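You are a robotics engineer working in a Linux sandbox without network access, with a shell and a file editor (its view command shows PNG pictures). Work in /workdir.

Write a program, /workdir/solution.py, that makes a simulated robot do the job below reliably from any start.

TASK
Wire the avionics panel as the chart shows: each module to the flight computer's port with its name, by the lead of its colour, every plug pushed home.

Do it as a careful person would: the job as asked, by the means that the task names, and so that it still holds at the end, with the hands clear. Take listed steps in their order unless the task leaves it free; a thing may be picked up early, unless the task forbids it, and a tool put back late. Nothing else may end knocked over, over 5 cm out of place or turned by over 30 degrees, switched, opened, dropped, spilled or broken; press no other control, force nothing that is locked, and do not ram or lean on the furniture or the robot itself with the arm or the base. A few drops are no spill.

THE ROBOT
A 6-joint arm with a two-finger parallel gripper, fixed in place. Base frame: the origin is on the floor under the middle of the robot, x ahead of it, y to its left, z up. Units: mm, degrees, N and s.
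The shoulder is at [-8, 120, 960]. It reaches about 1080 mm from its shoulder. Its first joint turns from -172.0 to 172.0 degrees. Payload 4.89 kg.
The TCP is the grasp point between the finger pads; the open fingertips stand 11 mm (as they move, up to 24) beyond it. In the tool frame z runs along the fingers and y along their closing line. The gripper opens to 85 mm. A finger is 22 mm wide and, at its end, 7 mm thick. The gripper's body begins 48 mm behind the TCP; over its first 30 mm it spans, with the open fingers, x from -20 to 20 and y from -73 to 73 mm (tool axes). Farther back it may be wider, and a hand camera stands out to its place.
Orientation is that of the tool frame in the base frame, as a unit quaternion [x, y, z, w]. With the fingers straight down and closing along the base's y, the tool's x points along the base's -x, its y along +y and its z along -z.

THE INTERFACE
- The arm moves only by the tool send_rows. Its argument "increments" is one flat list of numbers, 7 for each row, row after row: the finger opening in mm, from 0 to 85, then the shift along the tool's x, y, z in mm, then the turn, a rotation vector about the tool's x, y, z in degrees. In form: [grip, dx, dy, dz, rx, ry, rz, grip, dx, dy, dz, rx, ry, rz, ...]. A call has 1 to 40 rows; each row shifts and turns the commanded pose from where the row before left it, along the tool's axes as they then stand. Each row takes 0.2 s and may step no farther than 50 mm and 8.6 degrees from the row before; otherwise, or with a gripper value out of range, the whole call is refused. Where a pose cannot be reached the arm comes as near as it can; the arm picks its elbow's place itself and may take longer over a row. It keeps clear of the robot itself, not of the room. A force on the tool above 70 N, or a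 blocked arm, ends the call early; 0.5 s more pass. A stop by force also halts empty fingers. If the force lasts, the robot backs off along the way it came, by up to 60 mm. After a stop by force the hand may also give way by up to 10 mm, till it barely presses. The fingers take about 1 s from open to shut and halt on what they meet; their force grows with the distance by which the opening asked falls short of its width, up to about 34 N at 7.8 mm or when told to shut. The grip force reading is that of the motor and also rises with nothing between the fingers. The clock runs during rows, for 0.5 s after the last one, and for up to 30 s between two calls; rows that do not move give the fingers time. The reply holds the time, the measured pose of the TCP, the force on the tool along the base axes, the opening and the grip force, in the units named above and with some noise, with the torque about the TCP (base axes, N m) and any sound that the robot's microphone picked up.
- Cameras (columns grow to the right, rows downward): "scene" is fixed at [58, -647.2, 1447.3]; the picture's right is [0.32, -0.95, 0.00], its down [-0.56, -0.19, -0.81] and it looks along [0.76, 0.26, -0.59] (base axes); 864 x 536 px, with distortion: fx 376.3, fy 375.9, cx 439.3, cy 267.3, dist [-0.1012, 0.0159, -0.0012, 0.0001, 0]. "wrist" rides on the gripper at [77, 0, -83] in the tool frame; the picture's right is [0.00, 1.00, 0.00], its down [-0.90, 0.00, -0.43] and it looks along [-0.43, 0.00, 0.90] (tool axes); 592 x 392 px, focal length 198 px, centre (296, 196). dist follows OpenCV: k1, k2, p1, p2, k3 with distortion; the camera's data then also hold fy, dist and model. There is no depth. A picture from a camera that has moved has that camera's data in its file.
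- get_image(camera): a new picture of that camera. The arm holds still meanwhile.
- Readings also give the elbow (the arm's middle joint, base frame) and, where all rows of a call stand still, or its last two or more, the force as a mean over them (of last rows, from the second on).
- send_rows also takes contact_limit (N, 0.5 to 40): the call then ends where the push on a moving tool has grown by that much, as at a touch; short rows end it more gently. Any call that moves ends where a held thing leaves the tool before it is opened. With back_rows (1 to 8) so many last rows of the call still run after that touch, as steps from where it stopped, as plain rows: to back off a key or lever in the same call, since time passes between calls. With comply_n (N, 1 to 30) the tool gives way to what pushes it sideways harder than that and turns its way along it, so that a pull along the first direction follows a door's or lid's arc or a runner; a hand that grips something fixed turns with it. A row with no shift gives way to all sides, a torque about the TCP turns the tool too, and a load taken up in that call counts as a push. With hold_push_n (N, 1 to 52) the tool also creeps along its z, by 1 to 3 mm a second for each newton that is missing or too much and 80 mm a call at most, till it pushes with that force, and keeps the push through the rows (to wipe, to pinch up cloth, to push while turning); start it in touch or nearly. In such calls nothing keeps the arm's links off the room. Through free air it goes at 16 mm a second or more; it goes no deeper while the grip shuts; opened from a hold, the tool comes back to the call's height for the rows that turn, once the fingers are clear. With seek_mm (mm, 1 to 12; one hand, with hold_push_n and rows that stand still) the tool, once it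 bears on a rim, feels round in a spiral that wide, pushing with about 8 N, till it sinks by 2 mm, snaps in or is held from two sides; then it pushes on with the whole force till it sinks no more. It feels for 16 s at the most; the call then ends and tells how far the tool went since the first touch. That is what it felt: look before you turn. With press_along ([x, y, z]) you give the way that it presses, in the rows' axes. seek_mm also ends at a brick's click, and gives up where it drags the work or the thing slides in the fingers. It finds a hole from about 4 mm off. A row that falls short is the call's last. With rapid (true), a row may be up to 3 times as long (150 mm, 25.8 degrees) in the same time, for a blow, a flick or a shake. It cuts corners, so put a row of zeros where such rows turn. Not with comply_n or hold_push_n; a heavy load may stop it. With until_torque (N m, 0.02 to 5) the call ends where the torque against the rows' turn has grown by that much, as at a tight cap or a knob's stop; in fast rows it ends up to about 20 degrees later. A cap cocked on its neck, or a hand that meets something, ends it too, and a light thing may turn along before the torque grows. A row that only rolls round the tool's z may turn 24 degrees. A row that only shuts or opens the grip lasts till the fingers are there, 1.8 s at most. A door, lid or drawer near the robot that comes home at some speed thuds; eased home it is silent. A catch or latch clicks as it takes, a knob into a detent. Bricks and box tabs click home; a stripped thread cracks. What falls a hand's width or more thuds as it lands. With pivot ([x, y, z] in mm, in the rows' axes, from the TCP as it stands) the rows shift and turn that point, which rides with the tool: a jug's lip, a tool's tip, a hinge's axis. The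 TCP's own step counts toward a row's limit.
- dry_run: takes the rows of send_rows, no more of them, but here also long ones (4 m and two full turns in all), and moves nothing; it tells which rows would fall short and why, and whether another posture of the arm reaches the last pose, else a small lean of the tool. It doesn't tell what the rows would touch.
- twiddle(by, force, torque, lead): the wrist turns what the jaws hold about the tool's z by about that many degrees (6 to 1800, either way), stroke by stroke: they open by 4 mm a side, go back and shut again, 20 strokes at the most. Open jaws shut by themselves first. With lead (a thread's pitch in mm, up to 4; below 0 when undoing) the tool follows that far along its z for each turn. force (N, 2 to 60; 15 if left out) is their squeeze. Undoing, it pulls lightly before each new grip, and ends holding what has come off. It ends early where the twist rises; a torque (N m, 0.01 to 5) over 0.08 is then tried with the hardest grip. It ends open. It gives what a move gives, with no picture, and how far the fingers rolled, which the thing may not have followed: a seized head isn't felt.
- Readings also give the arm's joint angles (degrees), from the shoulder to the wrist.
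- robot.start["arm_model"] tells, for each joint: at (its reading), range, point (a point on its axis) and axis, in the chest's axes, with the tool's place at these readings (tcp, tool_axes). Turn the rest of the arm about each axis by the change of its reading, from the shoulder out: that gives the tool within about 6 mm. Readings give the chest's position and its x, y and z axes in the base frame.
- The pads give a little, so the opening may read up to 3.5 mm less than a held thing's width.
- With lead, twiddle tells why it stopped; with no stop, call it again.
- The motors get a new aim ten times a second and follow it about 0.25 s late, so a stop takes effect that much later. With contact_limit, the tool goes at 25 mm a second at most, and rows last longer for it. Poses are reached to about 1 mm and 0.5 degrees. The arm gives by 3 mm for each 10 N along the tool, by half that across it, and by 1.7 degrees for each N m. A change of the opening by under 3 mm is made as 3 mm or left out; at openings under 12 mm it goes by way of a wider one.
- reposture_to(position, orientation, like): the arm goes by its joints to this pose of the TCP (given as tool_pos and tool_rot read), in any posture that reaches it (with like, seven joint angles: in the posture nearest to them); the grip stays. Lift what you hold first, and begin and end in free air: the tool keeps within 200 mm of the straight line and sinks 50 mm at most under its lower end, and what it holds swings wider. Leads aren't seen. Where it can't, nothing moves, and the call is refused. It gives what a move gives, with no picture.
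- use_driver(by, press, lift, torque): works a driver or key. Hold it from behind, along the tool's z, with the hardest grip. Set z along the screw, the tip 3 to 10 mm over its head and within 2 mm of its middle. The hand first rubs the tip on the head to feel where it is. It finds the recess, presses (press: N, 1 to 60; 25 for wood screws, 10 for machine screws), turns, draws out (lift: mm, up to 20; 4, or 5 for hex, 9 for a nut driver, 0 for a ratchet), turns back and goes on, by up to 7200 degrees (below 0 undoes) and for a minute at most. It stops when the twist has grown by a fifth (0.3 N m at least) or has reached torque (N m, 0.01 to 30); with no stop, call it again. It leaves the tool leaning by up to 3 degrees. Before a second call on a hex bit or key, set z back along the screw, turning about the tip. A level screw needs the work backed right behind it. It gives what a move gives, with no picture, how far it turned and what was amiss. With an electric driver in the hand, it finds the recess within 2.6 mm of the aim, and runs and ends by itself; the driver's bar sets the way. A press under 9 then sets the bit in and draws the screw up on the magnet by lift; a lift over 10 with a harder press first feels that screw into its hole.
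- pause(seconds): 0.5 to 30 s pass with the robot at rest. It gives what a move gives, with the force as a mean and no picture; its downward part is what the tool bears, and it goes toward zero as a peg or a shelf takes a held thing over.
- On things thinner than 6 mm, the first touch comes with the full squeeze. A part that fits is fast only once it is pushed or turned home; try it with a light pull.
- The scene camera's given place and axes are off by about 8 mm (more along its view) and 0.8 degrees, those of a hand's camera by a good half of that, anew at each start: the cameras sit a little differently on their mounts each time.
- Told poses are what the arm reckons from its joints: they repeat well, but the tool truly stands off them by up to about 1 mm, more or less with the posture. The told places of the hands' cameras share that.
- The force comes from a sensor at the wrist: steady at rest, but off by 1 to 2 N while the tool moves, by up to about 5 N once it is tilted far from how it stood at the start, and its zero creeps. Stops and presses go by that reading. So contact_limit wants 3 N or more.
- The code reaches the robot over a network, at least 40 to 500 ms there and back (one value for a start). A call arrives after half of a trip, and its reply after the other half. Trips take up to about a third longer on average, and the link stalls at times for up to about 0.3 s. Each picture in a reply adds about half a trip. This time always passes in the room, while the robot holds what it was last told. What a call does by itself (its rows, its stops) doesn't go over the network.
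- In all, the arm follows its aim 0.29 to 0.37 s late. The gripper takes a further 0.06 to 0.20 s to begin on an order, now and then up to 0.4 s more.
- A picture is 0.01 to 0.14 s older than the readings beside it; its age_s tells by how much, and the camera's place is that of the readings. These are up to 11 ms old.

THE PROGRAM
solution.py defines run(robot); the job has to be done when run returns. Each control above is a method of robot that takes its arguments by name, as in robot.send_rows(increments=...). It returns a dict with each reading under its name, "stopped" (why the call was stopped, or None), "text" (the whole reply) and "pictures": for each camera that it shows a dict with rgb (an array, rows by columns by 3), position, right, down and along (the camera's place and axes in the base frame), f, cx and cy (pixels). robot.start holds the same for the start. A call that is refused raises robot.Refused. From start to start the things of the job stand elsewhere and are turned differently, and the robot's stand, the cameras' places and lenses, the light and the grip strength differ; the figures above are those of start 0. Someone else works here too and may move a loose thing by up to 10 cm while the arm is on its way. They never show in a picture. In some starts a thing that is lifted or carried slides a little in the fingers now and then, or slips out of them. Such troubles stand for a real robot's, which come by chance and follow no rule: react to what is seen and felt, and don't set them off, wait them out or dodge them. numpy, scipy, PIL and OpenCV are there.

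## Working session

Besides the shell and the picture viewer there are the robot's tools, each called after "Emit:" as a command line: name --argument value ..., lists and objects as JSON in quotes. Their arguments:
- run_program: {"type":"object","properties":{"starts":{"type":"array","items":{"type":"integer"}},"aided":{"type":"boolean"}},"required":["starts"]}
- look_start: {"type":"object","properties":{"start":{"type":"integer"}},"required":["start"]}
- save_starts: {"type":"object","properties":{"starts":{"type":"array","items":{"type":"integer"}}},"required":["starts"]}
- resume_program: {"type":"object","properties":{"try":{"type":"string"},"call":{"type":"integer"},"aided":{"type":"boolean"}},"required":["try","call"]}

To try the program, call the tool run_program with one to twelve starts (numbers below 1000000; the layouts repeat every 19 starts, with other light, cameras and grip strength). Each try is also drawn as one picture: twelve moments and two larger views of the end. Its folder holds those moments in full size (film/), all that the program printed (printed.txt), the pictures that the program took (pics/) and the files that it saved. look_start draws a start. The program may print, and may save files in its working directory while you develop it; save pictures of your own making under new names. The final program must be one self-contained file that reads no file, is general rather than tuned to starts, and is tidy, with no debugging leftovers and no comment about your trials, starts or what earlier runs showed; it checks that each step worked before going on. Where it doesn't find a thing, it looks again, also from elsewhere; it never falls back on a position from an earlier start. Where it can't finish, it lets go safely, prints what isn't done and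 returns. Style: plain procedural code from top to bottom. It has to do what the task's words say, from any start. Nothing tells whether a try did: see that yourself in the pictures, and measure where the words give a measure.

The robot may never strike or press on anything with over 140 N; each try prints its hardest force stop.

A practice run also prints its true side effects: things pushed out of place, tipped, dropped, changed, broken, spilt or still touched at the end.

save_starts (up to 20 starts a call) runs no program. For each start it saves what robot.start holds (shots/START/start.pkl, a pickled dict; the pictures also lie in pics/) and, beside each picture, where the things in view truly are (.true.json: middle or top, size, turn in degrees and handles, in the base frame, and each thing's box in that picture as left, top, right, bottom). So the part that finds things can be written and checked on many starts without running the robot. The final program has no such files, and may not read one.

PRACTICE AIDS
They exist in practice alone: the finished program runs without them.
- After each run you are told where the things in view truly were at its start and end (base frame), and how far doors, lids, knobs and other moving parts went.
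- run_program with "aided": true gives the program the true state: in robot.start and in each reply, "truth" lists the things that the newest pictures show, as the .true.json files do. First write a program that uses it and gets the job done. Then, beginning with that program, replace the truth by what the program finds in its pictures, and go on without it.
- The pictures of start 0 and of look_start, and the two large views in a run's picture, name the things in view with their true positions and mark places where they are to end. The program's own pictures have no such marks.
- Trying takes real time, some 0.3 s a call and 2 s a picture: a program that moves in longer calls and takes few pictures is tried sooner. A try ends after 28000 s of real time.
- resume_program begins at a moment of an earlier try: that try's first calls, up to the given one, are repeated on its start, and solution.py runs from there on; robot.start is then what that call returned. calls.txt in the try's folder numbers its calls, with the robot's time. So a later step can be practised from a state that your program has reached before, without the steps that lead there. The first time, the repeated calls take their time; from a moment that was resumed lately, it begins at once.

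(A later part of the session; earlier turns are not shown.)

View /tmp/m1.png

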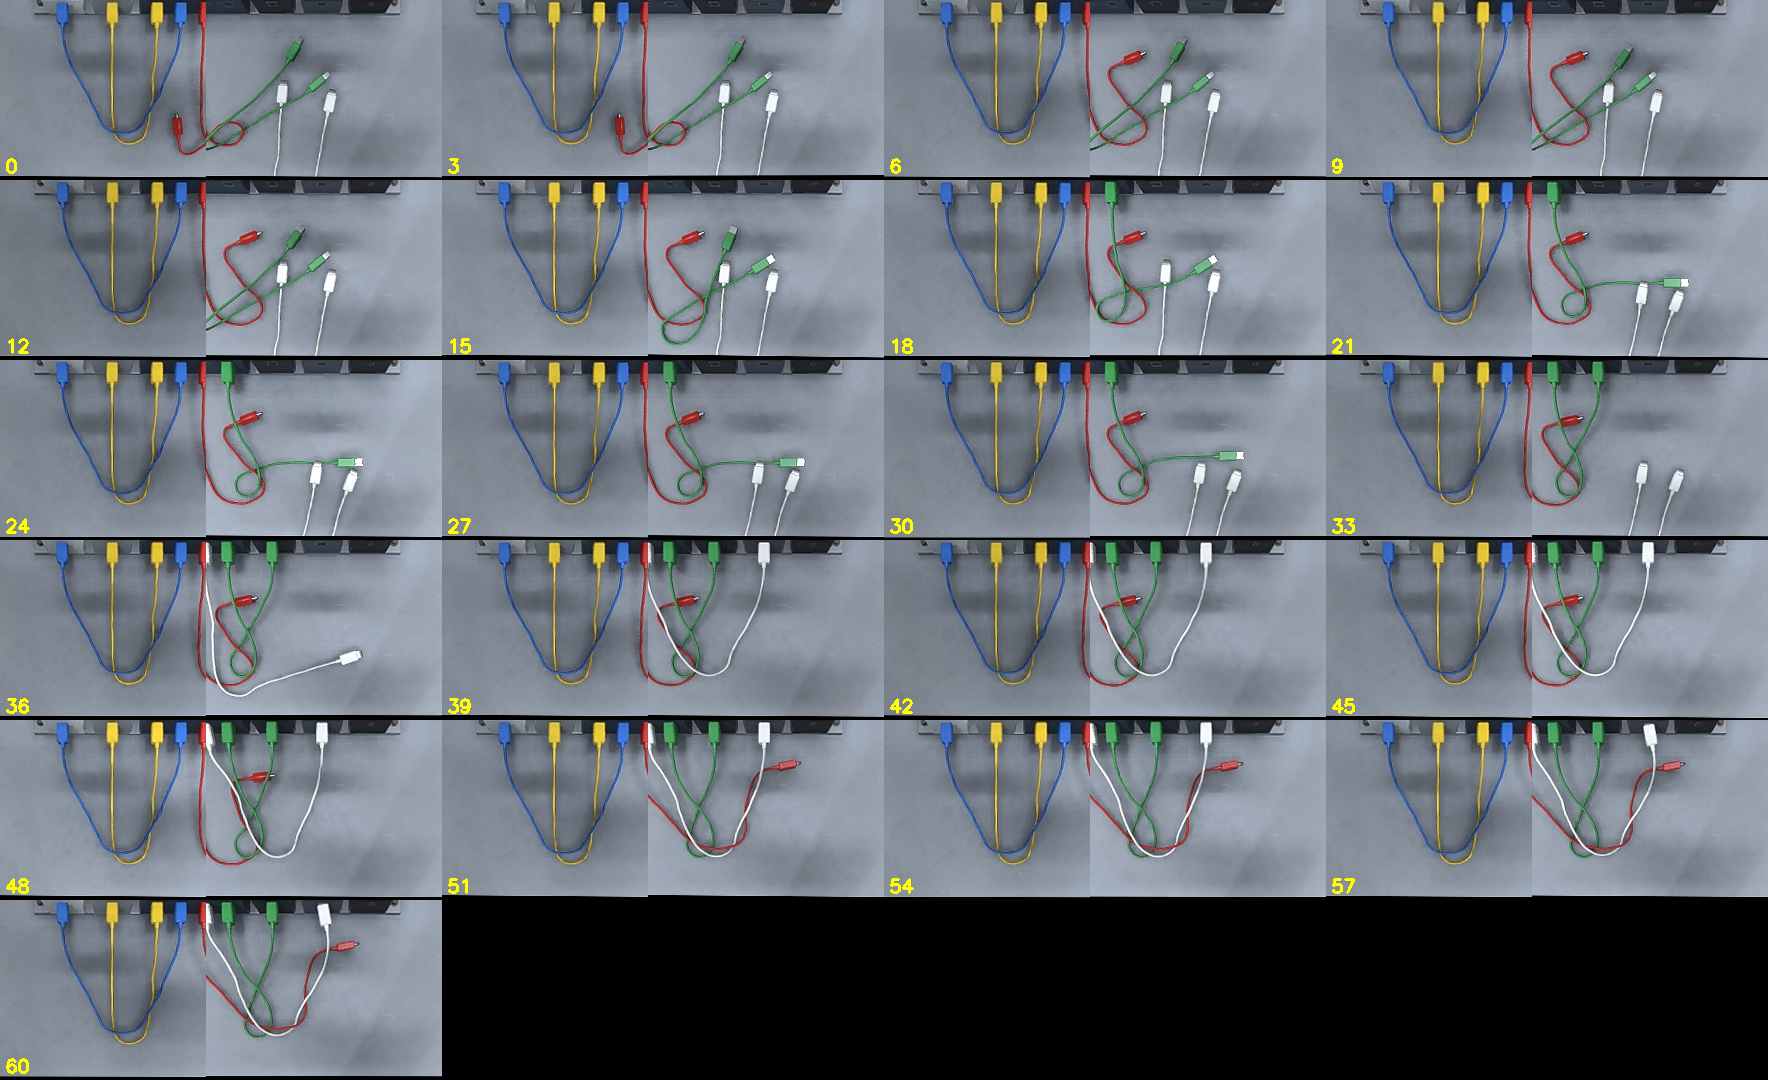

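```bash
cd /workdir && ls dev runs && wc -l dev/p1.py dev/p2.py dev/p3.py && cat dev/mk.sh dev/mkexp.sh && cat dev/p1.py
```

```text
dev:
__pycache__
bak1
bak2
bak3
cal0.py
collect.py
e1.py
ev.py
ev2.py
ex.py
exp.py
hook.py
lay.py
lg.py
lg2.py
lib0.py
mk.sh
mkexp.sh
ortho.py
p1.py
p2.py
p2aid.py
p3.py
r1.py
r2.py
r3.py
r4.py
t1.py
t2.py
t3.py
v0.py
v1.py
v2.py
v3.py
v4.py
w0.py
w1.py
x0.npy

runs:
002_start0
003_start0
004_start0
005_start0
006_start1
008_start0
008_start11
008_start17
009_start19
009_start30
010_start19
011_start38
011_start49
012_start20
012_start23
012_start24
012_start31
013_start59
013_start60
013_start61
013_start62
018_start62
019_start62
020_start65
020_start66
020_start70
020_start71
020_start74
020_start75
021_start70
022_start70
023_start70
024_start62
  388 dev/p1.py
  122 dev/p2.py
  396 dev/p3.py
  906 total
#!/bin/sh
# mk.sh dbg -> development build, mk.sh -> clean build
cd /workdir/dev
if [ "$1" = dbg ]; then cat p1.py p2.py p3.py hook.py > ../solution.py; else cat p1.py p2.py p3.py | grep -v '^ *note(' > ../solution.py; fi
cd /tmp && python3 -B -c "import sys; sys.path.insert(0,'/workdir'); import solution"
#!/bin/sh
# mkexp.sh run_dir steps
cd /workdir/dev
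python3 - "$1" "$2" <<'P'
import sys,pickle,numpy as np
V=pickle.load(open('/workdir/runs/'+sys.argv[1]+'/out.pkl','rb')); am=pickle.load(open('/workdir/shots/0/start.pkl','rb'))['arm_model']
e=open('exp.py').read()
e=e.replace('V = pickle.load(open(EXP_FROM + "/out.pkl", "rb"))','V = [dict(mount=np.array(%r), frame=np.array(%r))]'%(V[-1]['mount'].tolist(),V[-1]['frame'].tolist()))
e=e.replace('pickle.load(open("/workdir/shots/0/start.pkl", "rb"))["arm_model"]',repr({k:np.array(v).tolist() for k,v in am.items()})).replace('EXP_STEPS',sys.argv[2])
open('../solution.py','w').write(''.join(open(f).read() for f in ('p1.py','p2.py','p3.py','hook.py'))+e)
P
"""Wire the avionics panel: five coloured leads, each from its module to the flight computer.

Units are mm, degrees and N. The panel frame has its origin on the bench under the middle of the
flight computer's front, x into the panel, y along it to the left and z up. Plugs, sockets and hand
poses are given in that frame.
"""
from collections import Counter, namedtuple
from itertools import product
from types import SimpleNamespace

import cv2
import numpy as np
from scipy.optimize import least_squares
from scipy.spatial.transform import Rotation

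# The ports from left to right: the lead's colour, the place along the front, the label's width, and a
# spot (x, y, yaw) where the port's plug can wait without getting under the leads wired before it.
Port = namedtuple("Port", "name colour y label waiting")
GPS = Port("GPS module", "blue", 216, 54, (-110, 250, 0))
CAMERA = Port("CAMERA module", "yellow", 140, 54, (-70, 128, 0))
FC_CAMERA = Port("computer's CAMERA port", "yellow", 72, 34, (-90, 72, 0))
FC_GPS = Port("computer's GPS port", "blue", 36, 34, (-140, 190, 0))
FC_POWER = Port("computer's POWER port", "red", 0, 34, (-90, 0, 0))
FC_RADIO = Port("computer's RADIO port", "white", -36, 34, (-130, -205, 0))
FC_LIDAR = Port("computer's LIDAR port", "green", -72, 34, (-90, -80, 0))
LIDAR = Port("LIDAR module", "green", -140, 54, (-90, -145, 0))
RADIO = Port("RADIO module", "white", -216, 54, (-110, -270, 0))
POWER = Port("POWER module", "red", -292, 54, (-55, -106, -20))
PORTS = [GPS, CAMERA, FC_CAMERA, FC_GPS, FC_POWER, FC_RADIO, FC_LIDAR, LIDAR, RADIO, POWER]
PORT_HEIGHT = 34.0
PANEL_HEIGHT = 56.0
LABEL_ROWS = [(0.0, 49.0, 10.0), (12.0, 56.0, 14.0)]  # front and top: x, z, and depth as seen from above

# The connectors: the body's width and height, the finger opening to take it with, the socket's hole, how far
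# the metal nose stands ahead of the body's middle, and how deep it goes in.
FLAT = SimpleNamespace(width=17.0, height=10.0, opening=26.0, hole=(13.0, 5.5), round=False, nose=25.0, depth=9.3)
SQUARE = SimpleNamespace(width=16.0, height=13.0, opening=25.0, hole=(13.0, 9.5), round=False, nose=28.0, depth=13.3)
BARREL = SimpleNamespace(width=13.0, height=12.0, opening=22.0, hole=(6.5, 6.5), round=True, nose=26.0, depth=10.0)
KINDS = {"blue": FLAT, "yellow": FLAT, "white": FLAT, "green": SQUARE, "red": BARREL}
BODY_LENGTH = 28.0

# The strong colours: hue, and the saturations between which a pixel begins to count.
HUES = {"red": (3, 0.25, 0.52), "yellow": (47, 0.25, 0.55), "green": (126, 0.12, 0.27), "blue": (218, 0.18, 0.38)}

WIDE_OPEN = 85.0
SHUT = 0.0
FINGER_REACH = 23.7  # from the TCP to the tips of nearly shut fingers
FINGER_HALF_WIDTH = 11.0
FINGER_THICKNESS = 7.0
MOST_YAW = 145.0
CARRY_HEIGHT = 58.0

# Where to look from, in turn: for the panel (base frame), and for the plugs (shifts of the usual places).
PANEL_LOOKOUTS = [(690, 75, 1020), (640, -100, 1060), (640, 250, 1060), (560, 75, 1120)]
SURVEY_SHIFTS = [(0, 0, 0), (0, 50, 0), (-70, -50, 60)]

# Where to try a socket, in turn: sideways and upward from where it should be.
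PROBES = [(0, 0), (0, -1.8), (-1.8, 0), (1.8, 0), (0, 1.8), (-1.8, -1.8), (1.8, -1.8), (-1.8, 1.8), (1.8, 1.8),
          (0, -3.6), (0, 3.6), (-3.4, 0), (3.4, 0)]

# Corners of the hand in the tool frame, with the fingers a little open.
HAND_CORNERS = np.array([(a * x, b * y, z) for a in (-1, 1) for b in (-1, 1)
                         for x, y, z in ((11, 21, 20), (14, 27, -12), (20, 40, -30), (20, 62, -48))]
                        + [(-57, 30, -72), (-57, -30, -72)], float)


class Trouble(Exception):
    """The job cannot go on."""


# ---------------------------------------------------------------- geometry

def turn(yaw):
    return Rotation.from_euler("z", yaw, degrees=True).as_matrix()


def hand(yaw=0.0, lean=0.0, roll=0.0):
    """Tool axes: fingers down, the camera behind, and the wrist leaning back by lean."""
    return Rotation.from_euler("ZYX", [yaw, -lean, roll], degrees=True).as_matrix() @ np.diag([-1.0, 1.0, -1.0])


def ramp(value, low, high):
    return np.clip((value - low) / (high - low), 0.0, 1.0)


def wrap(angle):
    return (angle + 180.0) % 360.0 - 180.0


def to_base(frame, points):
    return np.asarray(points, float) @ turn(frame[3]).T + frame[:3]


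def from_base(frame, points):
    return (np.asarray(points, float) - frame[:3]) @ turn(frame[3])


def arm_sizes(start):
    """The arm's link lengths and the place where its first two axes cross."""
    model = start["arm_model"]
    point, axis = np.array(model["point"]), np.array(model["axis"])
    shoulder, elbow, wrist, tcp = point[1], point[3], point[4], np.array(model["tcp"])
    links = sum(np.linalg.norm(np.cross(b - a, axis[1])) for a, b in ((shoulder, elbow), (elbow, wrist)))
    return SimpleNamespace(root=np.array(start["chest position"]) + [point[0][0], point[0][1], shoulder[2]],
                           links=links, side=abs((point[5] - point[0]) @ axis[1]),
                           wrist=abs((tcp - point[5]) @ axis[5]), tool=abs((tcp - point[5]) @ axis[6]))


def spare_reach(job, position, axes):
    """By how much the arm could stretch farther at this pose of the hand."""
    arm, fingers = job.arm, turn(job.frame[3]) @ axes[:, 2]
    wrist = to_base(job.frame, position) - arm.tool * fingers - arm.root
    heading = np.arctan2(wrist[1], wrist[0]) - np.arcsin(min(1.0, arm.side / np.hypot(*wrist[:2])))
    across = np.array([-np.sin(heading), np.cos(heading), 0.0])
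    link = np.cross(fingers, across)
    return arm.links - np.linalg.norm(wrist - arm.side * across - arm.wrist * link / np.linalg.norm(link))


# ---------------------------------------------------------------- motion

def tool_pose(job):
    """The measured place and axes of the hand."""
    axes = Rotation.from_quat(job.reading["tool_rot"]).as_matrix()
    return from_base(job.frame, job.reading["tool_pos"]), turn(job.frame[3]).T @ axes


def set_frame(job, frame):
    """Change the frame that poses are given in."""
    frame = np.array(frame, float)
    job.aim = from_base(frame, to_base(job.frame, job.aim))
    job.axes = turn(job.frame[3] - frame[3]) @ job.axes
    job.frame = frame


def listen(job, reply):
    """Note whether a plug snapped into its socket or popped out of it."""
    job.heard |= {sound for sound in ("snap", "pop") if sound in reply["text"]}
    return reply


def send(job, rows, **options):
    increments = [float(value) for row in rows for value in row]
    job.reading = listen(job, job.robot.send_rows(increments=increments, **options))
    return job.reading["stopped"]


def move(job, position, axes=None, grip=None, step=35.0, rest=1, **options):
    """Move the hand in a straight line. Returns why it was stopped, or None."""
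    position = np.array(position, float)
    axes = job.axes if axes is None else axes
    job.grip = job.grip if grip is None else grip
    start, start_axes, way = job.aim, job.axes, position - job.aim
    swing = Rotation.from_matrix(start_axes.T @ axes).as_rotvec(degrees=True)
    count = int(max(1, np.ceil(np.linalg.norm(way) / step), np.ceil(np.linalg.norm(swing) / 8.0)))

    def axes_at(share):
        return start_axes @ Rotation.from_rotvec(swing * share, degrees=True).as_matrix()

    rows = [[job.grip, *(way @ axes_at(i / count) / count), *(swing / count)] for i in range(count)]
    rows += [[job.grip, 0, 0, 0, 0, 0, 0]] * rest
    for first in range(0, len(rows), 40):
        stopped = send(job, rows[first:first + 40], **options)
        if stopped:
            here, here_axes = tool_pose(job)
            share = np.clip((here - start) @ way / max(way @ way, 1e-6), 0.0, 1.0)
            job.aim, job.axes = start + share * way, axes_at(share)
            if np.linalg.norm(job.aim - here) > 3.0 or np.abs(job.axes - here_axes).max() > 0.03:
                job.aim, job.axes = here, here_axes
            return stopped
    job.aim, job.axes = position, axes
    return None


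def trim(job, share=1.0):
    """Take the hand's measured offset from its aim into account in the next move. For free air only."""
    here, here_axes = tool_pose(job)
    twist = Rotation.from_matrix(job.axes.T @ here_axes).as_rotvec()
    job.aim = job.aim + share * (here - job.aim)
    job.axes = job.axes @ Rotation.from_rotvec(share * twist).as_matrix()


def travel(job, position, axes, grip=None):
    """A move through free air, which must not meet anything."""
    for _ in range(2):
        stopped = move(job, position, axes, grip)
        if not stopped:
            here, here_axes = tool_pose(job)
            if np.linalg.norm(here - job.aim) > 1.5 or np.abs(here_axes - job.axes).max() > 0.015:
                trim(job, 0.7)
            return
    raise Trouble(f"the arm was stopped on its way ({stopped})")


# ---------------------------------------------------------------- pictures

def look(job):
    return listen(job, job.robot.get_image(camera="wrist"))["pictures"]["wrist"]


def camera(picture, mount, frame):
    """The wrist camera in a frame, with its mount's error (shift, turn, focal length in %) made good."""
    axes = np.array([picture["right"], picture["down"], picture["along"]]).T
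    true_axes = axes @ Rotation.from_rotvec(mount[3:6], degrees=True).as_matrix()
    return SimpleNamespace(place=from_base(frame, picture["position"] + axes @ mount[:3]),
                           axes=turn(frame[3]).T @ true_axes, f=picture["f"] * (1 + mount[6] / 100),
                           centre=np.array([picture["cx"], picture["cy"]]))


def project(cam, points):
    local = (np.asarray(points, float) - cam.place) @ cam.axes
    return cam.f * local[..., :2] / np.maximum(local[..., 2:], 1.0) + cam.centre


def sample(image, cam, points, how=cv2.INTER_LINEAR):
    """The image's values at a grid of points in space."""
    pixels = np.clip(project(cam, points), -9999, 9999).astype(np.float32)
    return cv2.remap(image, pixels[..., 0], pixels[..., 1], how)


def grid(xs, ys, zs):
    """A plane of points; one of the three arguments is a single number."""
    return np.squeeze(np.stack(np.meshgrid(xs, ys, zs, indexing="ij"), axis=-1))


def soften(image, pixels):
    return cv2.GaussianBlur(image, (0, 0), pixels)


def balanced(picture):
    """The picture with its colour cast taken out, judged by the grey bench that fills most of it."""
    rgb = soften(picture["rgb"].astype(np.float32), 0.6)
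    pixels = rgb[::4, ::4].reshape(-1, 3)
    light = pixels.mean(axis=1)
    pixels = pixels[(light > np.percentile(light, 45)) & (pixels.max(axis=1) < 250)]
    cast = np.median(pixels / pixels.mean(axis=1, keepdims=True), axis=0)
    return rgb / cast.astype(np.float32)


def colour_maps(rgb):
    """For each of the strong colours, how far every pixel shows it (0 to 1)."""
    hue, _, value = cv2.split(cv2.cvtColor(rgb, cv2.COLOR_RGB2HSV))
    saturation = (value - rgb.min(axis=2)) / (value + 12.0)
    return {name: (ramp(saturation, low, high) * ramp(np.abs(wrap(hue - centre)), 30, 20)).astype(np.float32)
            for name, (centre, low, high) in HUES.items()}


# ---------------------------------------------------------------- finding the panel

def label_scores(maps, cam, xs, ys, height, yaw, cell):
    """How well a picture shows the rows of coloured labels, for a grid of places of the panel."""
    labels = [port for port in PORTS if port.colour in maps]
    pad = int(330 / cell)
    wide_ys = ys[0] + cell * np.arange(-pad, len(ys) + pad)
    score = 0.0
    for x, z, depth in LABEL_ROWS:
        points = grid(xs + x, wide_ys, height + z) @ turn(yaw).T
        flat = {colour: sample(layer, cam, points) for colour, layer in maps.items()}
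        for port in labels:
            size = (int(port.label / cell) | 1, int(depth / cell) | 1)
            inner = cv2.blur(flat[port.colour], size)
            around = cv2.blur(flat[port.colour], (size[0] + 2 * int(12 / cell), size[1] + 2 * int(6 / cell)))
            first = pad + int(round(port.y / cell))
            score = score + np.sqrt(np.maximum(inner - 0.6 * around, 0))[:, first:first + len(ys)]
    return score / len(labels) / len(LABEL_ROWS)


def match_labels(pictures):
    """The panel frame that all pictures agree on, and how well. One picture alone could mistake the chart for it."""
    views = [(colour_maps(balanced(picture)), camera(picture, np.zeros(7), np.zeros(4))) for picture in pictures]

    def search(xs, ys, heights, yaws, cell):
        best = (-1.0, None)
        for height, yaw in product(heights, yaws):
            score = np.min([label_scores(maps, cam, xs, ys, height, yaw, cell) for maps, cam in views], axis=0)
            i, j = np.unravel_index(score.argmax(), score.shape)
            if score[i, j] > best[0]:
                best = (score[i, j], np.array([*(turn(yaw) @ [xs[i], ys[j], height]), yaw]))
        return best

    _, rough = search(np.arange(560, 1080, 4.0), np.arange(-320, 420, 4.0),
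                      np.arange(680, 801, 12.0), np.arange(-14, 15, 2.0), 4.0)
    x, y, z = rough[:3] @ turn(rough[3])
    return search(x + np.arange(-40, 40, 2.0), y + np.arange(-30, 30, 2.0),
                  z + np.arange(-16, 17, 2.0), rough[3] + np.arange(-2, 2.1, 0.5), 2.0)


def find_panel(job):
    """Find the panel roughly, from a pair of pictures taken side by side."""
    for x, y, z in PANEL_LOOKOUTS:
        pictures = []
        for side in sorted((y - 65, y + 65), key=lambda side: abs(side - job.aim[1])):
            travel(job, (x, side, z), hand(lean=25), WIDE_OPEN)
            pictures.append(look(job))
        score, frame = match_labels(pictures)
        note("panel", round(score * 100), frame)
        if score > 0.3:
            set_frame(job, frame)
            return
    raise Trouble("the panel was not found")


def socket_patterns(kind, cell):
    """Orthonormal patterns for a socket's picture: three for its surroundings, two for hole and rim."""
    width, height = kind.hole
    y, z = np.meshgrid(*[cell * np.arange(-n, n + 1) for n in (int((width / 2 + 3.5) / cell), int((height / 2 + 3.5) / cell))],
                       indexing="ij")
    out = np.hypot(y, z) - width / 2 if kind.round else np.maximum(abs(y) - width / 2, abs(z) - height / 2)
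    hole, whole = ramp(out, cell / 2, -cell / 2), ramp(out - 1.0, cell / 2, -cell / 2)
    shapes = [np.ones_like(y), y, z] + [soften(shape, 0.7 / cell) for shape in (hole, whole - hole)]
    basis = np.linalg.qr(np.array([shape.ravel() for shape in shapes]).T)[0]
    return [column.reshape(y.shape).astype(np.float32) for column in basis.T]


def find_socket(grey, cam, port, span, cell=0.4):
    """The pixel of a port's socket, looked for within span of where it should be, or None."""
    patterns = socket_patterns(KINDS[port.colour], cell)
    steps = int(span / cell)
    ys, zs = [cell * np.arange(-(n // 2 + steps), n // 2 + steps + 1) for n in patterns[0].shape]
    points = grid(0.0, port.y + ys, PORT_HEIGHT + zs)
    pixels = project(cam, points[[0, 0, -1, -1], [0, -1, 0, -1]])
    if (pixels < 0).any() or (pixels > grey.shape[::-1]).any() or np.linalg.norm(points[0, 0] - cam.place) > 280:
        return None
    patch = sample(grey, cam, points, cv2.INTER_CUBIC)
    patch -= patch.mean()
    parts = [cv2.matchTemplate(patch, pattern, cv2.TM_CCORR) ** 2 for pattern in patterns]
    total = cv2.matchTemplate(patch * patch, np.ones_like(patterns[0]), cv2.TM_CCORR)
    fit = (parts[3] + parts[4]) / (total - parts[0] - parts[1] - parts[2] + 0.1)
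    i, j = np.unravel_index(fit.argmax(), fit.shape)
    if fit[i, j] < 0.55 or min(i, j) == 0 or max(i, j) == 2 * steps:
        return None
    dy, dz = [0.5 * (a - c) / (a - 2 * b + c - 1e-9) for a, b, c in (fit[i - 1:i + 2, j], fit[i, j - 1:j + 2])]
    return project(cam, [0.0, port.y + cell * (i + dy - steps), PORT_HEIGHT + cell * (j + dz - steps)])


def fit_panel(job, pictures, spans):
    """Fit the camera's mount and the panel frame to the sockets. Returns how many sightings agree."""
    greys = [np.log(picture["rgb"].astype(np.float32).mean(axis=2) + 8.0) for picture in pictures]
    unknown = np.concatenate([job.mount, job.frame])
    usual = np.array([15, 15, 15, 1.5, 1.5, 1.5, 0.5])

    def misses(values):
        cams = [camera(picture, values[:7], values[7:]) for picture in pictures]
        seen = [project(cams[i], [0.0, port.y, PORT_HEIGHT]) - pixel for i, port, pixel in sightings]
        return np.concatenate(seen + [0.3 * values[:7] / usual])

    for span in spans:
        sightings = []
        for i, picture in enumerate(pictures):
            cam = camera(picture, unknown[:7], unknown[7:])
            found = [(i, port, find_socket(greys[i], cam, port, span)) for port in PORTS]
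            sightings += [sighting for sighting in found if sighting[2] is not None]
        if len(sightings) < 12:
            return 0
        for loss, scale in (("soft_l1", 1.0), ("cauchy", 0.5)):
            unknown = least_squares(misses, unknown, loss=loss, f_scale=scale).x
    job.mount = unknown[:7]
    set_frame(job, unknown[7:])
    return int((np.linalg.norm(misses(unknown)[:2 * len(sightings)].reshape(-1, 2), axis=1) < 1.0).sum())


def view_sockets(job, shift):
    """Pictures of the panel's front, with the hand turned differently in each."""
    pictures = []
    for y, yaw, lean, roll in ((170, 0, 35, 0), (130, -30, 25, 0), (60, 0, 30, 22), (0, 0, 5, 0),
                               (-50, 0, 30, -22), (-130, 30, 25, 0), (-190, 0, 35, 0)):
        position = np.array([-55.0, y + shift, 85.0])
        while spare_reach(job, position, hand(yaw, lean, roll)) < 15:
            position[0] -= 10
        travel(job, position, hand(yaw, lean, roll), WIDE_OPEN)
        pictures.append(look(job))
    return pictures


def measure_panel(job):
    pictures = []
    for shift in (0, -35, 35):
        pictures += view_sockets(job, shift)
        if fit_panel(job, pictures, (12, 5, 2)) >= 20:
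            note("frame", job.frame, job.mount)
            return
    raise Trouble("the sockets could not be made out")


def new_job(robot):
    job = SimpleNamespace(robot=robot, reading=robot.start, arm=arm_sizes(robot.start), frame=np.zeros(4),
                          mount=np.zeros(7), grip=WIDE_OPEN, held=None, drift=0.0, heard=set(), wired=set(), home=set())
    job.aim, job.axes = tool_pose(job)
    return job
```

```bash
cd /workdir && cat dev/p2.py
```

```text
# ---------------------------------------------------------------- finding the plugs

def top_view(job, picture, middle, yaw, reach, cell, height=7.0):
    """Maps of the five lead colours on a level plane round a spot, along and across a heading."""
    xs, ys = [cell * np.arange(-int(half / cell), int(half / cell) + 1) for half in reach]
    points = grid(xs, ys, height) @ turn(yaw).T + [*middle, 0.0]
    rgb = sample(balanced(picture), camera(picture, job.mount, job.frame), points)
    maps = colour_maps(rgb)
    light = np.minimum(rgb.min(axis=2), 255.0)
    bare = (points[..., 0] < -8) & (sum(maps.values()) < 0.1) & (light > 0.45 * np.percentile(light, 75))
    window = (int(90 / cell),) * 2
    guess = cv2.blur(light * bare, window) / (cv2.blur(bare.astype(np.float32), window) + 1e-4)
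    bench = cv2.medianBlur(np.where(bare, light, guess).astype(np.uint8), int(60 / cell) | 1)
    maps["white"] = (ramp(light / (bench + 2.0), 1.13, 1.3) * (bench > 10)).astype(np.float32)
    for layer in maps.values():
        layer[points[..., 0] > -2.0] = 0.0
    return SimpleNamespace(maps=maps, points=points[..., :2], yaw=yaw, cell=cell)


def other_colours(view, colour):
    return np.minimum(1.0, sum(layer for name, layer in view.maps.items() if name != colour))


def plug_axes(view, plug):
    """How far each point of a top view lies ahead of a plug's middle, and how far to its left."""
    return np.moveaxis((view.points - plug.place) @ turn(plug.yaw)[:2, :2], -1, 0)


def plug_pattern(kind, yaw, cell):
    """Weights that answer to a plug's body with its cable behind and none of its colour round it."""
    steps = cell * np.arange(-int(38 / cell), int(38 / cell) + 1)
    along, across, _ = np.moveaxis(grid(steps, steps, 0.0) @ turn(yaw), -1, 0)
    end, side = BODY_LENGTH / 2 + 1, kind.width / 2 + 0.5

    def band(back, front, inner, outer):
        margins = (along - back, front - along, abs(across) - inner, outer - abs(across))
        weights = np.prod([ramp(margin, -cell / 2, cell / 2) for margin in margins], axis=0)
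        return weights / weights.sum()

    return (0.8 * band(-end, end, 2, side) + 0.2 * band(-end - 20, -end, -9, 2.5)
            - 0.4 * band(-end, end, side, side + 6) - 0.3 * band(end, end + 8, -9, side)
            - 0.3 * band(-end - 8, -end, 4.5, side + 2)).astype(np.float32)


def match_plugs(view, colour, yaws, least, farthest=0.0):
    """The plugs of one colour in a top view whose ends stay short of x = farthest, the clearest first."""
    kind, layer, hidden = KINDS[colour], view.maps[colour], other_colours(view, colour)
    layer = layer + hidden * np.minimum(1.0, soften(layer, 3 / view.cell) / (soften(1 - hidden, 3 / view.cell) + 0.05))
    scores = []
    for yaw in yaws:
        score = cv2.filter2D(layer, -1, plug_pattern(kind, yaw, view.cell), borderType=cv2.BORDER_CONSTANT)
        extent = max(17.0, kind.nose * abs(np.cos(np.radians(view.yaw + yaw))))
        scores.append(score * (view.points[..., 0] + extent < farthest))
    scores = np.array(scores)
    best, plugs = scores.max(axis=0), []
    while best.max() > least:
        i, j = np.unravel_index(best.argmax(), best.shape)
        plug = SimpleNamespace(colour=colour, place=view.points[i, j], score=best[i, j],
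                               yaw=wrap(view.yaw + yaws[scores[:, i, j].argmax()]))
        plugs.append(plug)
        along, across = plug_axes(view, plug)
        best[(abs(along + 6) < 32) & (abs(across) < 14)] = 0.0
    return plugs


def seat(job, picture, port):
    """The plug in a port, with its place counted from where it sits when home, or None."""
    kind = KINDS[port.colour]
    home = np.array([kind.depth - kind.nose, port.y])
    view = top_view(job, picture, home - [20, 0], 0.0, (45, 45), 0.75, PORT_HEIGHT + 1)
    for plug in match_plugs(view, port.colour, np.arange(-24, 25, 2), 0.35, farthest=20):
        plug.place = plug.place - home
        if abs(plug.place[1]) < 9 and plug.place[0] > -9:
            return plug
    return None


def survey(job, shift=(0, 0, 0)):
    """Look over the bench. Returns the loose plugs and the top views, and notes which ports are filled."""
    scene = SimpleNamespace(plugs=[], views=[], seats={})
    middles = sorted((140, -215), key=lambda y: abs(y - job.aim[1]))
    for y in middles:
        position = np.array([-95.0, y, 217.0]) + shift
        while spare_reach(job, position, hand()) < 15:
            position[0] -= 10
        travel(job, position, hand(), WIDE_OPEN)
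        picture = look(job)
        scene.views.append(top_view(job, picture, (position[0] - 50, y), 0.0, (150, 250), 2.0))
        for port in PORTS:
            if y == min(middles, key=lambda middle: abs(middle - port.y)):
                scene.seats[port] = seat(job, picture, port)
    for colour in KINDS:
        found = [plug for view in scene.views for plug in match_plugs(view, colour, np.arange(-180, 180, 10), 0.45, 3.0)]
        chosen = []
        for plug in sorted(found, key=lambda plug: -plug.score):
            if all(np.linalg.norm(plug.place - other.place) > 16 for other in chosen):
                chosen.append(plug)
        empty = [port for port in PORTS if port.colour == colour and not scene.seats[port]]
        scene.plugs += chosen[:len(empty)]
    return scene


def inspect(job, plug):
    """Look closely at a plug. Returns it as it lies now, with a top view, or None if it has gone."""
    for _ in range(3):
        yaw = np.clip(plug.yaw, -MOST_YAW, MOST_YAW)
        position, axes = np.array([*plug.place, 115.0]) + turn(yaw) @ [30, 0, 0], hand(yaw, 15)
        while spare_reach(job, position, axes) < 12:
            position[0] -= 5
        travel(job, position, axes, KINDS[plug.colour].opening)
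        view = top_view(job, look(job), plug.place, plug.yaw, (70, 70), 1.0)
        found = match_plugs(view, plug.colour, np.arange(-180, 180, 4), 0.4, 3.0)
        found = [other for other in found if np.linalg.norm(other.place - plug.place) < 20]
        if not found:
            return None
        turned, plug = abs(wrap(found[0].yaw - plug.yaw)), found[0]
        plug.view = view
        if turned < 25:
            return plug
    return None
```

```bash
cd /workdir && cat dev/p3.py
```

```text
# ---------------------------------------------------------------- picking up and putting down

def grasp_position(place, yaw, axes, height=0.8, behind=3.5):
    """Where the hand stands to hold a plug, with the fingertips' lowest corner at a height."""
    drop = FINGER_HALF_WIDTH * abs(axes[2, 0]) + 15.0 * abs(axes[2, 1])
    return np.array([*place, height + drop]) - turn(yaw) @ [behind, 0, 0] - FINGER_REACH * axes[:, 2]


def panel_gap(position, axes):
    """How far the hand stays in front of the panel, which steps back towards its top."""
    corners = position + HAND_CORNERS @ axes.T
    heights = corners[:, 2]
    return (np.select([heights < 10, heights < PANEL_HEIGHT + 4, heights < 88], [-4.0, 0.0, 26.0], 40.0) - corners[:, 0]).min()


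def port_lean(job, port):
    """The least lean of the hand that brings a port within easy reach."""
    for lean in range(0, 30, 5):
        if spare_reach(job, grasp_position((-5, port.y), 0, hand(0, lean), 45), hand(0, lean)) > 15:
            return lean
    return 30


def choose_grasp(job, plug, port):
    """Hand axes for a plug, and whether the plug can go into its port with that hold."""
    yaw = np.clip(plug.yaw, -MOST_YAW, MOST_YAW)
    grasps = [(hand(yaw, lean), True) for lean in range(port_lean(job, port), 31, 5)]
    grasps += [(hand(0, tilt) @ turn(-share * yaw), False) for share in (1.0, 0.85, 0.7) for tilt in range(0, 31, 5)]

    def room(grasp):
        position = grasp_position(plug.place, yaw, grasp[0])
        return min(panel_gap(position, grasp[0]) - 2, spare_reach(job, position, grasp[0]) - 15, 0.0)

    return max(grasps, key=room)


def choose_approach(plug, attempt):
    """Where beside the plug the fingers can come down clear of other cables, and whether any lie close."""
    kind, view = KINDS[plug.colour], plug.view
    along, across = plug_axes(view, plug)
    own = ((abs(along) < 20) & (abs(across) < kind.width / 2 + 3)) | ((along < 0) & (abs(across) < 5 - 0.2 * along - 2))
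    foreign = np.maximum(other_colours(view, plug.colour), view.maps[plug.colour] * ~own)
    foreign[(along > 12) & (along < 32) & (abs(across) < 9)] = 0.0
    half_span = kind.opening / 2 + FINGER_THICKNESS + 1

    def clutter(offset):
        under = (abs(along + 3.5 - offset[0]) < FINGER_HALF_WIDTH + 1) & (abs(across - offset[1]) < half_span)
        too_near = (view.points[..., 0] > -8) & under
        return (foreign[under].sum() + 5.0 * too_near.sum() * any(offset)) * view.cell ** 2

    offsets = [np.array(offset) for offset in product((0, -14, -28, 14), (0, 10, -10, 20, -20, 32, -32))]
    offsets.sort(key=lambda offset: max(clutter(offset), 12.0) + 0.4 * np.linalg.norm(offset))
    return turn(plug.yaw) @ [*offsets[2 * (attempt // 3) % 8], 0.0], clutter((0, 0)) > 12.0


def nose_place(job):
    """The measured place of the held plug's nose."""
    position, axes = tool_pose(job)
    return position + axes @ job.held.nose


def move_nose(job, target, yaw=0.0, **options):
    """Bring the held plug's nose to a place, with the plug at a yaw."""
    axes = turn(yaw) @ job.held.axes
    return move(job, np.array(target) - axes @ job.held.nose, axes, **options)


def holding(job):
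    return abs(job.reading["width"] - job.held.width) < 1.3


def let_go(job, kind):
    """Open the fingers a little and take the hand up and away."""
    move(job, job.aim, grip=kind.opening - 1, rest=1)
    job.held = None
    move(job, job.aim - 24 * job.axes[:, 2], step=12, rest=0)
    travel(job, [job.aim[0] - 8, job.aim[1], 105], job.axes)


def pinch(job, plug, axes, attempt):
    """Close the fingers on a plug, nudging other cables aside. Returns their opening, or 0 if they were blocked."""
    kind = KINDS[plug.colour]
    offset, crowded = choose_approach(plug, attempt)
    position = grasp_position(plug.place, plug.yaw, axes, height=0.0)
    note("approach", offset, crowded, True, "gap", panel_gap(position, axes))

    def above(height):
        return position + height * axes[:, 2] / axes[2, 2]

    travel(job, above(46) + offset, axes, kind.opening)
    trim(job, 0.8)
    stopped = move(job, above(kind.height + 1.5) + offset, axes, step=4, contact_limit=3.5)
    if not stopped and offset.any():
        stopped = move(job, above(kind.height + 1.5), axes, step=4, contact_limit=4)
    if not stopped:
        trim(job, 0.8)
        move(job, above(3.5 if crowded and attempt % 3 == 1 else -3.5), axes, step=1.6, contact_limit=3.5)
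    height = tool_pose(job)[0][2] - position[2]
    if stopped or height > kind.height - 4.5:
        note("blocked", stopped and "stop", height)
        return 0.0
    move(job, job.aim + [0, 0, 1.2], rest=0)
    move(job, job.aim, grip=SHUT, rest=2)
    note("grip", job.reading["width"], tool_pose(job)[0] - position)
    return job.reading["width"]


def pick_up(job, plug, port, attempt):
    """Take hold of a plug on the bench. Returns whether that worked."""
    kind = KINDS[plug.colour]
    axes, square = choose_grasp(job, plug, port)
    width = pinch(job, plug, axes, attempt)
    # A round plug fits at any roll, so it may also be held across its corners.
    widest = np.hypot(kind.width, kind.height) if kind.round and attempt else kind.width + 1.3
    if not kind.width - 1.3 < width < widest:
        if abs(width - kind.height) < 1.3:
            # It lies on its side. Off the bench, the twist in its cable can turn it back.
            move(job, job.aim + [0, 0, 30], step=10, contact_limit=6)
        let_go(job, kind)
        return False
    here, here_axes = tool_pose(job)
    yaw = np.degrees(np.arctan2(-axes[0, 1], axes[1, 1]))
    middle = np.array([*plug.place, (kind.height + width - kind.width) / 2])
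    nose = here_axes.T @ (middle + turn(yaw) @ [kind.nose, 0, 0] - here)
    job.held = SimpleNamespace(kind=kind, width=width, nose=nose * [1, 0, 1], axes=turn(-yaw) @ axes, square=square)
    return True


def drag_out(job, scene, plug, port):
    """Slide the fingers up to a hemmed-in plug from behind, and draw it along the bench into the open."""
    kind, yaw = KINDS[plug.colour], np.clip(plug.yaw, -MOST_YAW, MOST_YAW)
    axes, back = hand(yaw, 30), turn(yaw) @ [-1.0, 0.0, 0.0]
    position = grasp_position(plug.place, yaw, axes, height=0.0, behind=9.0)
    run_up = next((way for way in (30, 20, 10) if panel_gap(position + way * back, axes) > 2), 0)
    if panel_gap(position, axes) < 0 or spare_reach(job, position + run_up * back, axes) < 5:
        return
    travel(job, position + run_up * back + [0, 0, 50], axes, kind.opening + 4)
    trim(job, 0.8)
    move(job, position + run_up * back - [0, 0, 2], axes, step=3, contact_limit=3.5)
    h = tool_pose(job)[0][2] - position[2]
    move(job, job.aim + [0, 0, 2], rest=0)
    move(job, job.aim - run_up * back, step=3, contact_limit=3.5)
    move(job, job.aim, grip=SHUT, rest=2)
    note("drag", h, job.reading["width"], tool_pose(job)[0] - position)
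    if job.reading["width"] > kind.height - 2:
        wanted = plug.place + [-45, np.clip(port.waiting[1] - plug.place[1], -30, 30)]
        target = job.aim + [*(free_spot(scene, plug.colour, wanted) - plug.place), 1]
        for waypoint in (job.aim + 15 * back + [0, 0, 1], target):
            move(job, waypoint, step=5, contact_limit=7)
    let_go(job, kind)


def lift(job, height=CARRY_HEIGHT):
    """Raise the held plug, away from the panel. Returns whether it is still held."""
    move(job, job.aim + [min(0.0, -22 - nose_place(job)[0]), 0, 5], step=10, rest=0, contact_limit=6)
    move(job, job.aim + [0, 0, height - nose_place(job)[2]], step=15, rest=0)
    return holding(job)


def carry(job, target, yaw=0.0):
    """Take the held plug's nose to a place, without tugging. Returns whether it got there, still held."""
    for limit in (5, 8):
        if not holding(job):
            return False
        if not move_nose(job, target, yaw, contact_limit=limit):
            return holding(job)
        note("carry stopped", tool_force(job), nose_place(job))
    return False


def draw_back(job, gap):
    """Pull the held plug straight back until its nose is at least that far from the panel."""
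    if nose_place(job)[0] > -gap:
        move(job, job.aim - [nose_place(job)[0] + gap, 0, 0], step=5, contact_limit=20)


def put_down(job, kind):
    """Lower the held plug onto the bench where it is, and let go."""
    if job.reading["width"] > 2:
        draw_back(job, 40)
        low = job.aim - [0, 0, nose_place(job)[2] - kind.height / 2]
        if not move(job, low + [0, 0, 9], step=5, rest=0, contact_limit=4):
            move(job, low, step=1.6, contact_limit=4)
    let_go(job, kind)


def free_spot(scene, colour, wanted):
    """The place nearest to the wanted one where a plug would lie clear of the other leads."""
    view = min(scene.views, key=lambda view: abs(view.points[0, :, 1].mean() - wanted[1]))
    clutter = cv2.blur(other_colours(view, colour), (int(50 / view.cell) | 1, int(64 / view.cell) | 1))
    cost = np.linalg.norm((view.points - wanted) * [0.4, 1.0], axis=2) + 300 * clutter
    cost[(view.points[..., 0] > -54) | (view.points[..., 0] < -210)] = np.inf
    return view.points[np.unravel_index(cost.argmin(), cost.shape)]


# ---------------------------------------------------------------- plugging in

def find_mouth(job, port):
    """Feel the panel's face with the nose, then try the socket gently. Returns the face's x once it enters."""
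    kind, above = job.held.kind, PORT_HEIGHT + 13
    if move_nose(job, (-9, port.y, above), step=5, rest=0, contact_limit=6):
        return None
    if not move_nose(job, (9, port.y, above), step=1.0, contact_limit=4):
        return None
    face = nose_place(job)[0]
    for dy, dz in PROBES:
        mouth = np.array([face, port.y + job.drift + dy, PORT_HEIGHT + dz])
        move(job, job.aim - [6, 0, 0], rest=0)
        move_nose(job, mouth - [6, 0, 0], step=8)
        for gap in (3.5, 1.5):
            trim(job, 0.9)
            move_nose(job, mouth - [gap, 0, 0])
        err = nose_place(job) - mouth
        job.heard.discard("snap")
        move_nose(job, mouth + [kind.depth + 7, 0, 0], step=0.8, contact_limit=14)
        note("probe", round(face, 1), (dy, dz), "err", err[1:], "got", nose_place(job) - mouth, "snap" in job.heard)
        if not holding(job):
            return None
        if nose_place(job)[0] - face > 3:
            return face
    return None


def push_home(job, travel_left):
    """Push the held plug straight ahead with a firm force. Returns whether it came up against a stop."""
    return bool(move(job, job.aim + [travel_left + 14, 0, 0], step=0.9, contact_limit=25))


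def plug_in(job, port):
    """Put the held plug into a port and let go of it there. Returns whether it went in."""
    kind = job.held.kind
    face = find_mouth(job, port)
    if face is None:
        return False
    push_home(job, face + kind.depth - nose_place(job)[0])
    depth = nose_place(job)[0] - face
    note("home", depth, "snap" in job.heard)
    if "snap" not in job.heard and depth < kind.depth - 3:
        return False
    job.drift = (job.drift + np.clip(nose_place(job)[1] - port.y, -2.5, 2.5)) / 2
    note("d", job.drift)
    let_go(job, kind)
    return True


def press(job, port, seated):
    """Take hold of a plug that sits in its port and push it home once more."""
    kind, axes = KINDS[port.colour], hand(0, port_lean(job, port))
    position = grasp_position((kind.depth - kind.nose, port.y + job.drift), 0, axes, PORT_HEIGHT - kind.height / 2 + 0.8, behind=4.0)
    travel(job, position + [0, 0, 50], axes, kind.opening + (2 if abs(seated.yaw) > 7 else 0))
    travel(job, position + [0, 0, 22], axes)
    trim(job, 0.9)
    move(job, position, axes, step=2.5, contact_limit=3.5)
    pressed = False
    if tool_pose(job)[0][2] - position[2] < kind.height - 4:
        move(job, job.aim, grip=SHUT, rest=2)
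        before = tool_pose(job)[0]
        job.heard.discard("snap")
        pressed = job.reading["width"] > kind.height - 1.3 and push_home(job, 6)
        note("press", port.y, job.reading["width"], before - position, tool_pose(job)[0] - before, "snap" in job.heard)
    let_go(job, kind)
    return pressed


# ---------------------------------------------------------------- the order of work

def pair_up(job, scene, last_look):
    """Give each empty port a loose plug of its colour, the left plug to the left port.

    A lead of which one plug can't be made out waits until the bench has been seen from everywhere."""
    pairs = {}
    for colour in KINDS:
        ports = [port for port in PORTS if port.colour == colour and not scene.seats[port]]
        plugs = sorted((plug for plug in scene.plugs if plug.colour == colour), key=lambda plug: -plug.place[1])
        if len(plugs) == len(ports):
            pairs.update(zip(ports, plugs))
        elif plugs and last_look:
            pairs[min(ports, key=lambda port: (port in job.wired, abs(port.y - plugs[0].place[1])))] = plugs[0]
    return pairs


def in_lane(plug, port):
    """Whether a plug lies where the cable from a port will hang."""
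    middle = np.mean([other.y for other in PORTS if other.colour == port.colour])
    bend = port.y if port.colour == "red" else middle + 34 * np.sign(port.y - middle)
    lane = np.interp(plug.place[0], (-200, 0), (bend, port.y))
    return plug.place[0] > -240 and abs(plug.place[1] - lane) < (20 if plug.colour in (port.colour, "red") else 32)


def next_step(pairs, moved):
    """The port whose plug is to be taken next, and whether it is only to be moved to its waiting spot.

    Inner loops are wired before the ones that cross them, and no loose plug may end under a wired cable."""
    order = [FC_POWER, FC_CAMERA, CAMERA, FC_GPS, GPS, FC_LIDAR, LIDAR, FC_RADIO, RADIO, POWER]
    if FC_CAMERA in pairs and in_lane(pairs[FC_CAMERA], FC_POWER):
        order[:2] = FC_CAMERA, FC_POWER
    if any(port in pairs and in_lane(pairs[port], CAMERA) for port in (FC_GPS, GPS)):
        order[2:5] = FC_GPS, GPS, CAMERA
    port = next(port for port in order if port in pairs)
    in_the_way = [other for other in pairs if other != port and in_lane(pairs[other], port)]
    if port.colour == "green" and POWER in pairs:
        # The last red plug waits midway between the green strands, and is taken there as soon as there is room.
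        x, y = pairs[POWER].place - POWER.waiting[:2]
        room = all(abs(plug.place[1] - POWER.waiting[1]) > 38 or plug.place[0] < -125
                   for plug in pairs.values() if plug.colour != "red")
        in_the_way = [POWER] * bool(room and (abs(y) > 14 or x < -70)) + [other for other in in_the_way if other != POWER]
    for other in in_the_way:
        if moved[other] < 2:
            return other, True
    return port, False


def set_aside(job, scene, port, x, y, yaw, height=30.0):
    """Lay the held plug on the bench, as near to a spot as there is room."""
    kind = job.held.kind
    lift(job, height)
    carry(job, [*free_spot(scene, port.colour, (x, y)), height] + turn(yaw) @ [kind.nose, 0, 0], yaw)
    put_down(job, kind)


def wire_one(job, scene, port, plug, only_move, attempt):
    """Take a plug into its port, or to a free spot if it is in the way or cannot go in as it is held."""
    plug = inspect(job, plug)
    if plug is None:
        return
    covered = plug.place[0] > -42 and any(abs(other.y - plug.place[1]) < 26 for other in PORTS if scene.seats[other])
    if attempt % 3 == 2 or (covered and attempt % 3 == 0):
        drag_out(job, scene, plug, port)
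    elif not pick_up(job, plug, port, attempt):
        return
    elif only_move:
        set_aside(job, scene, port, *port.waiting)
    elif not job.held.square:
        set_aside(job, scene, port, plug.place[0] - 40, plug.place[1], 0)
    elif not (lift(job) and carry(job, (-35, port.y, CARRY_HEIGHT))):
        put_down(job, job.held.kind)
    elif plug_in(job, port):
        job.wired.add(port)
    else:
        draw_back(job, 25)
        set_aside(job, scene, port, -90, port.y, 0)


def wire_panel(job):
    """Work until every port is seen to hold its plug, and each has been felt to be home since the last disturbance."""
    moved, attempts, looks = Counter(), Counter(), 0
    for _ in range(50):
        scene = survey(job, SURVEY_SHIFTS[looks])
        last_look = looks == len(SURVEY_SHIFTS) - 1
        job.home = {port for port in job.home if scene.seats[port] and "pop" not in job.heard}
        job.heard.clear()
        pairs = {port: plug for port, plug in pair_up(job, scene, last_look).items() if attempts[port] < 10}
        if pairs:
            port, only_move = next_step(pairs, moved)
            note("==", port.colour, port.y, "move" if only_move else "", pairs[port].place, round(pairs[port].yaw), "t", job.reading["clock"], "filled", sum(map(bool, scene.seats.values())))
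            job.home, looks = set(), 0
            count = moved if only_move else attempts
            wire_one(job, scene, port, pairs[port], only_move, count[port])
            count[port] += 1
        elif not all(scene.seats.values()) and not last_look:
            note("== blind", [p.y for p, s in scene.seats.items() if not s], "t", job.reading["clock"])
            looks += 1
        else:
            note("seats", [(p.y, np.round(s.place, 1).tolist(), s.yaw) for p, s in scene.seats.items() if s])
            due = [port for port in PORTS if scene.seats[port] and port not in job.home and attempts[port, "press"] < 4]
            if not due:
                return
            for port in due:
                attempts[port, "press"] += 1
                if press(job, port, scene.seats[port]):
                    job.home.add(port)


def stand_clear(job):
    """Lay down whatever is held and raise the hand."""
    if job.held:
        put_down(job, job.held.kind)
    if job.frame.any() and job.aim[2] < 150:
        move(job, [min(job.aim[0], -60), job.aim[1], 180], contact_limit=15)


def run(robot):
    job = new_job(robot)
    for steps in ((find_panel, measure_panel, wire_panel), (stand_clear,)):
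        try:
            for step in steps:
                step(job)
        except (Trouble, robot.Refused) as trouble:
            print(f"Had to stop: {trouble}")
    for port in PORTS:
        if port not in job.home:
            print(f"Not done: the {port.colour} lead is not known to be home in the {port.name}.")
    if len(job.home) == len(PORTS):
        print("All five leads are wired and all ten plugs are home.")
```

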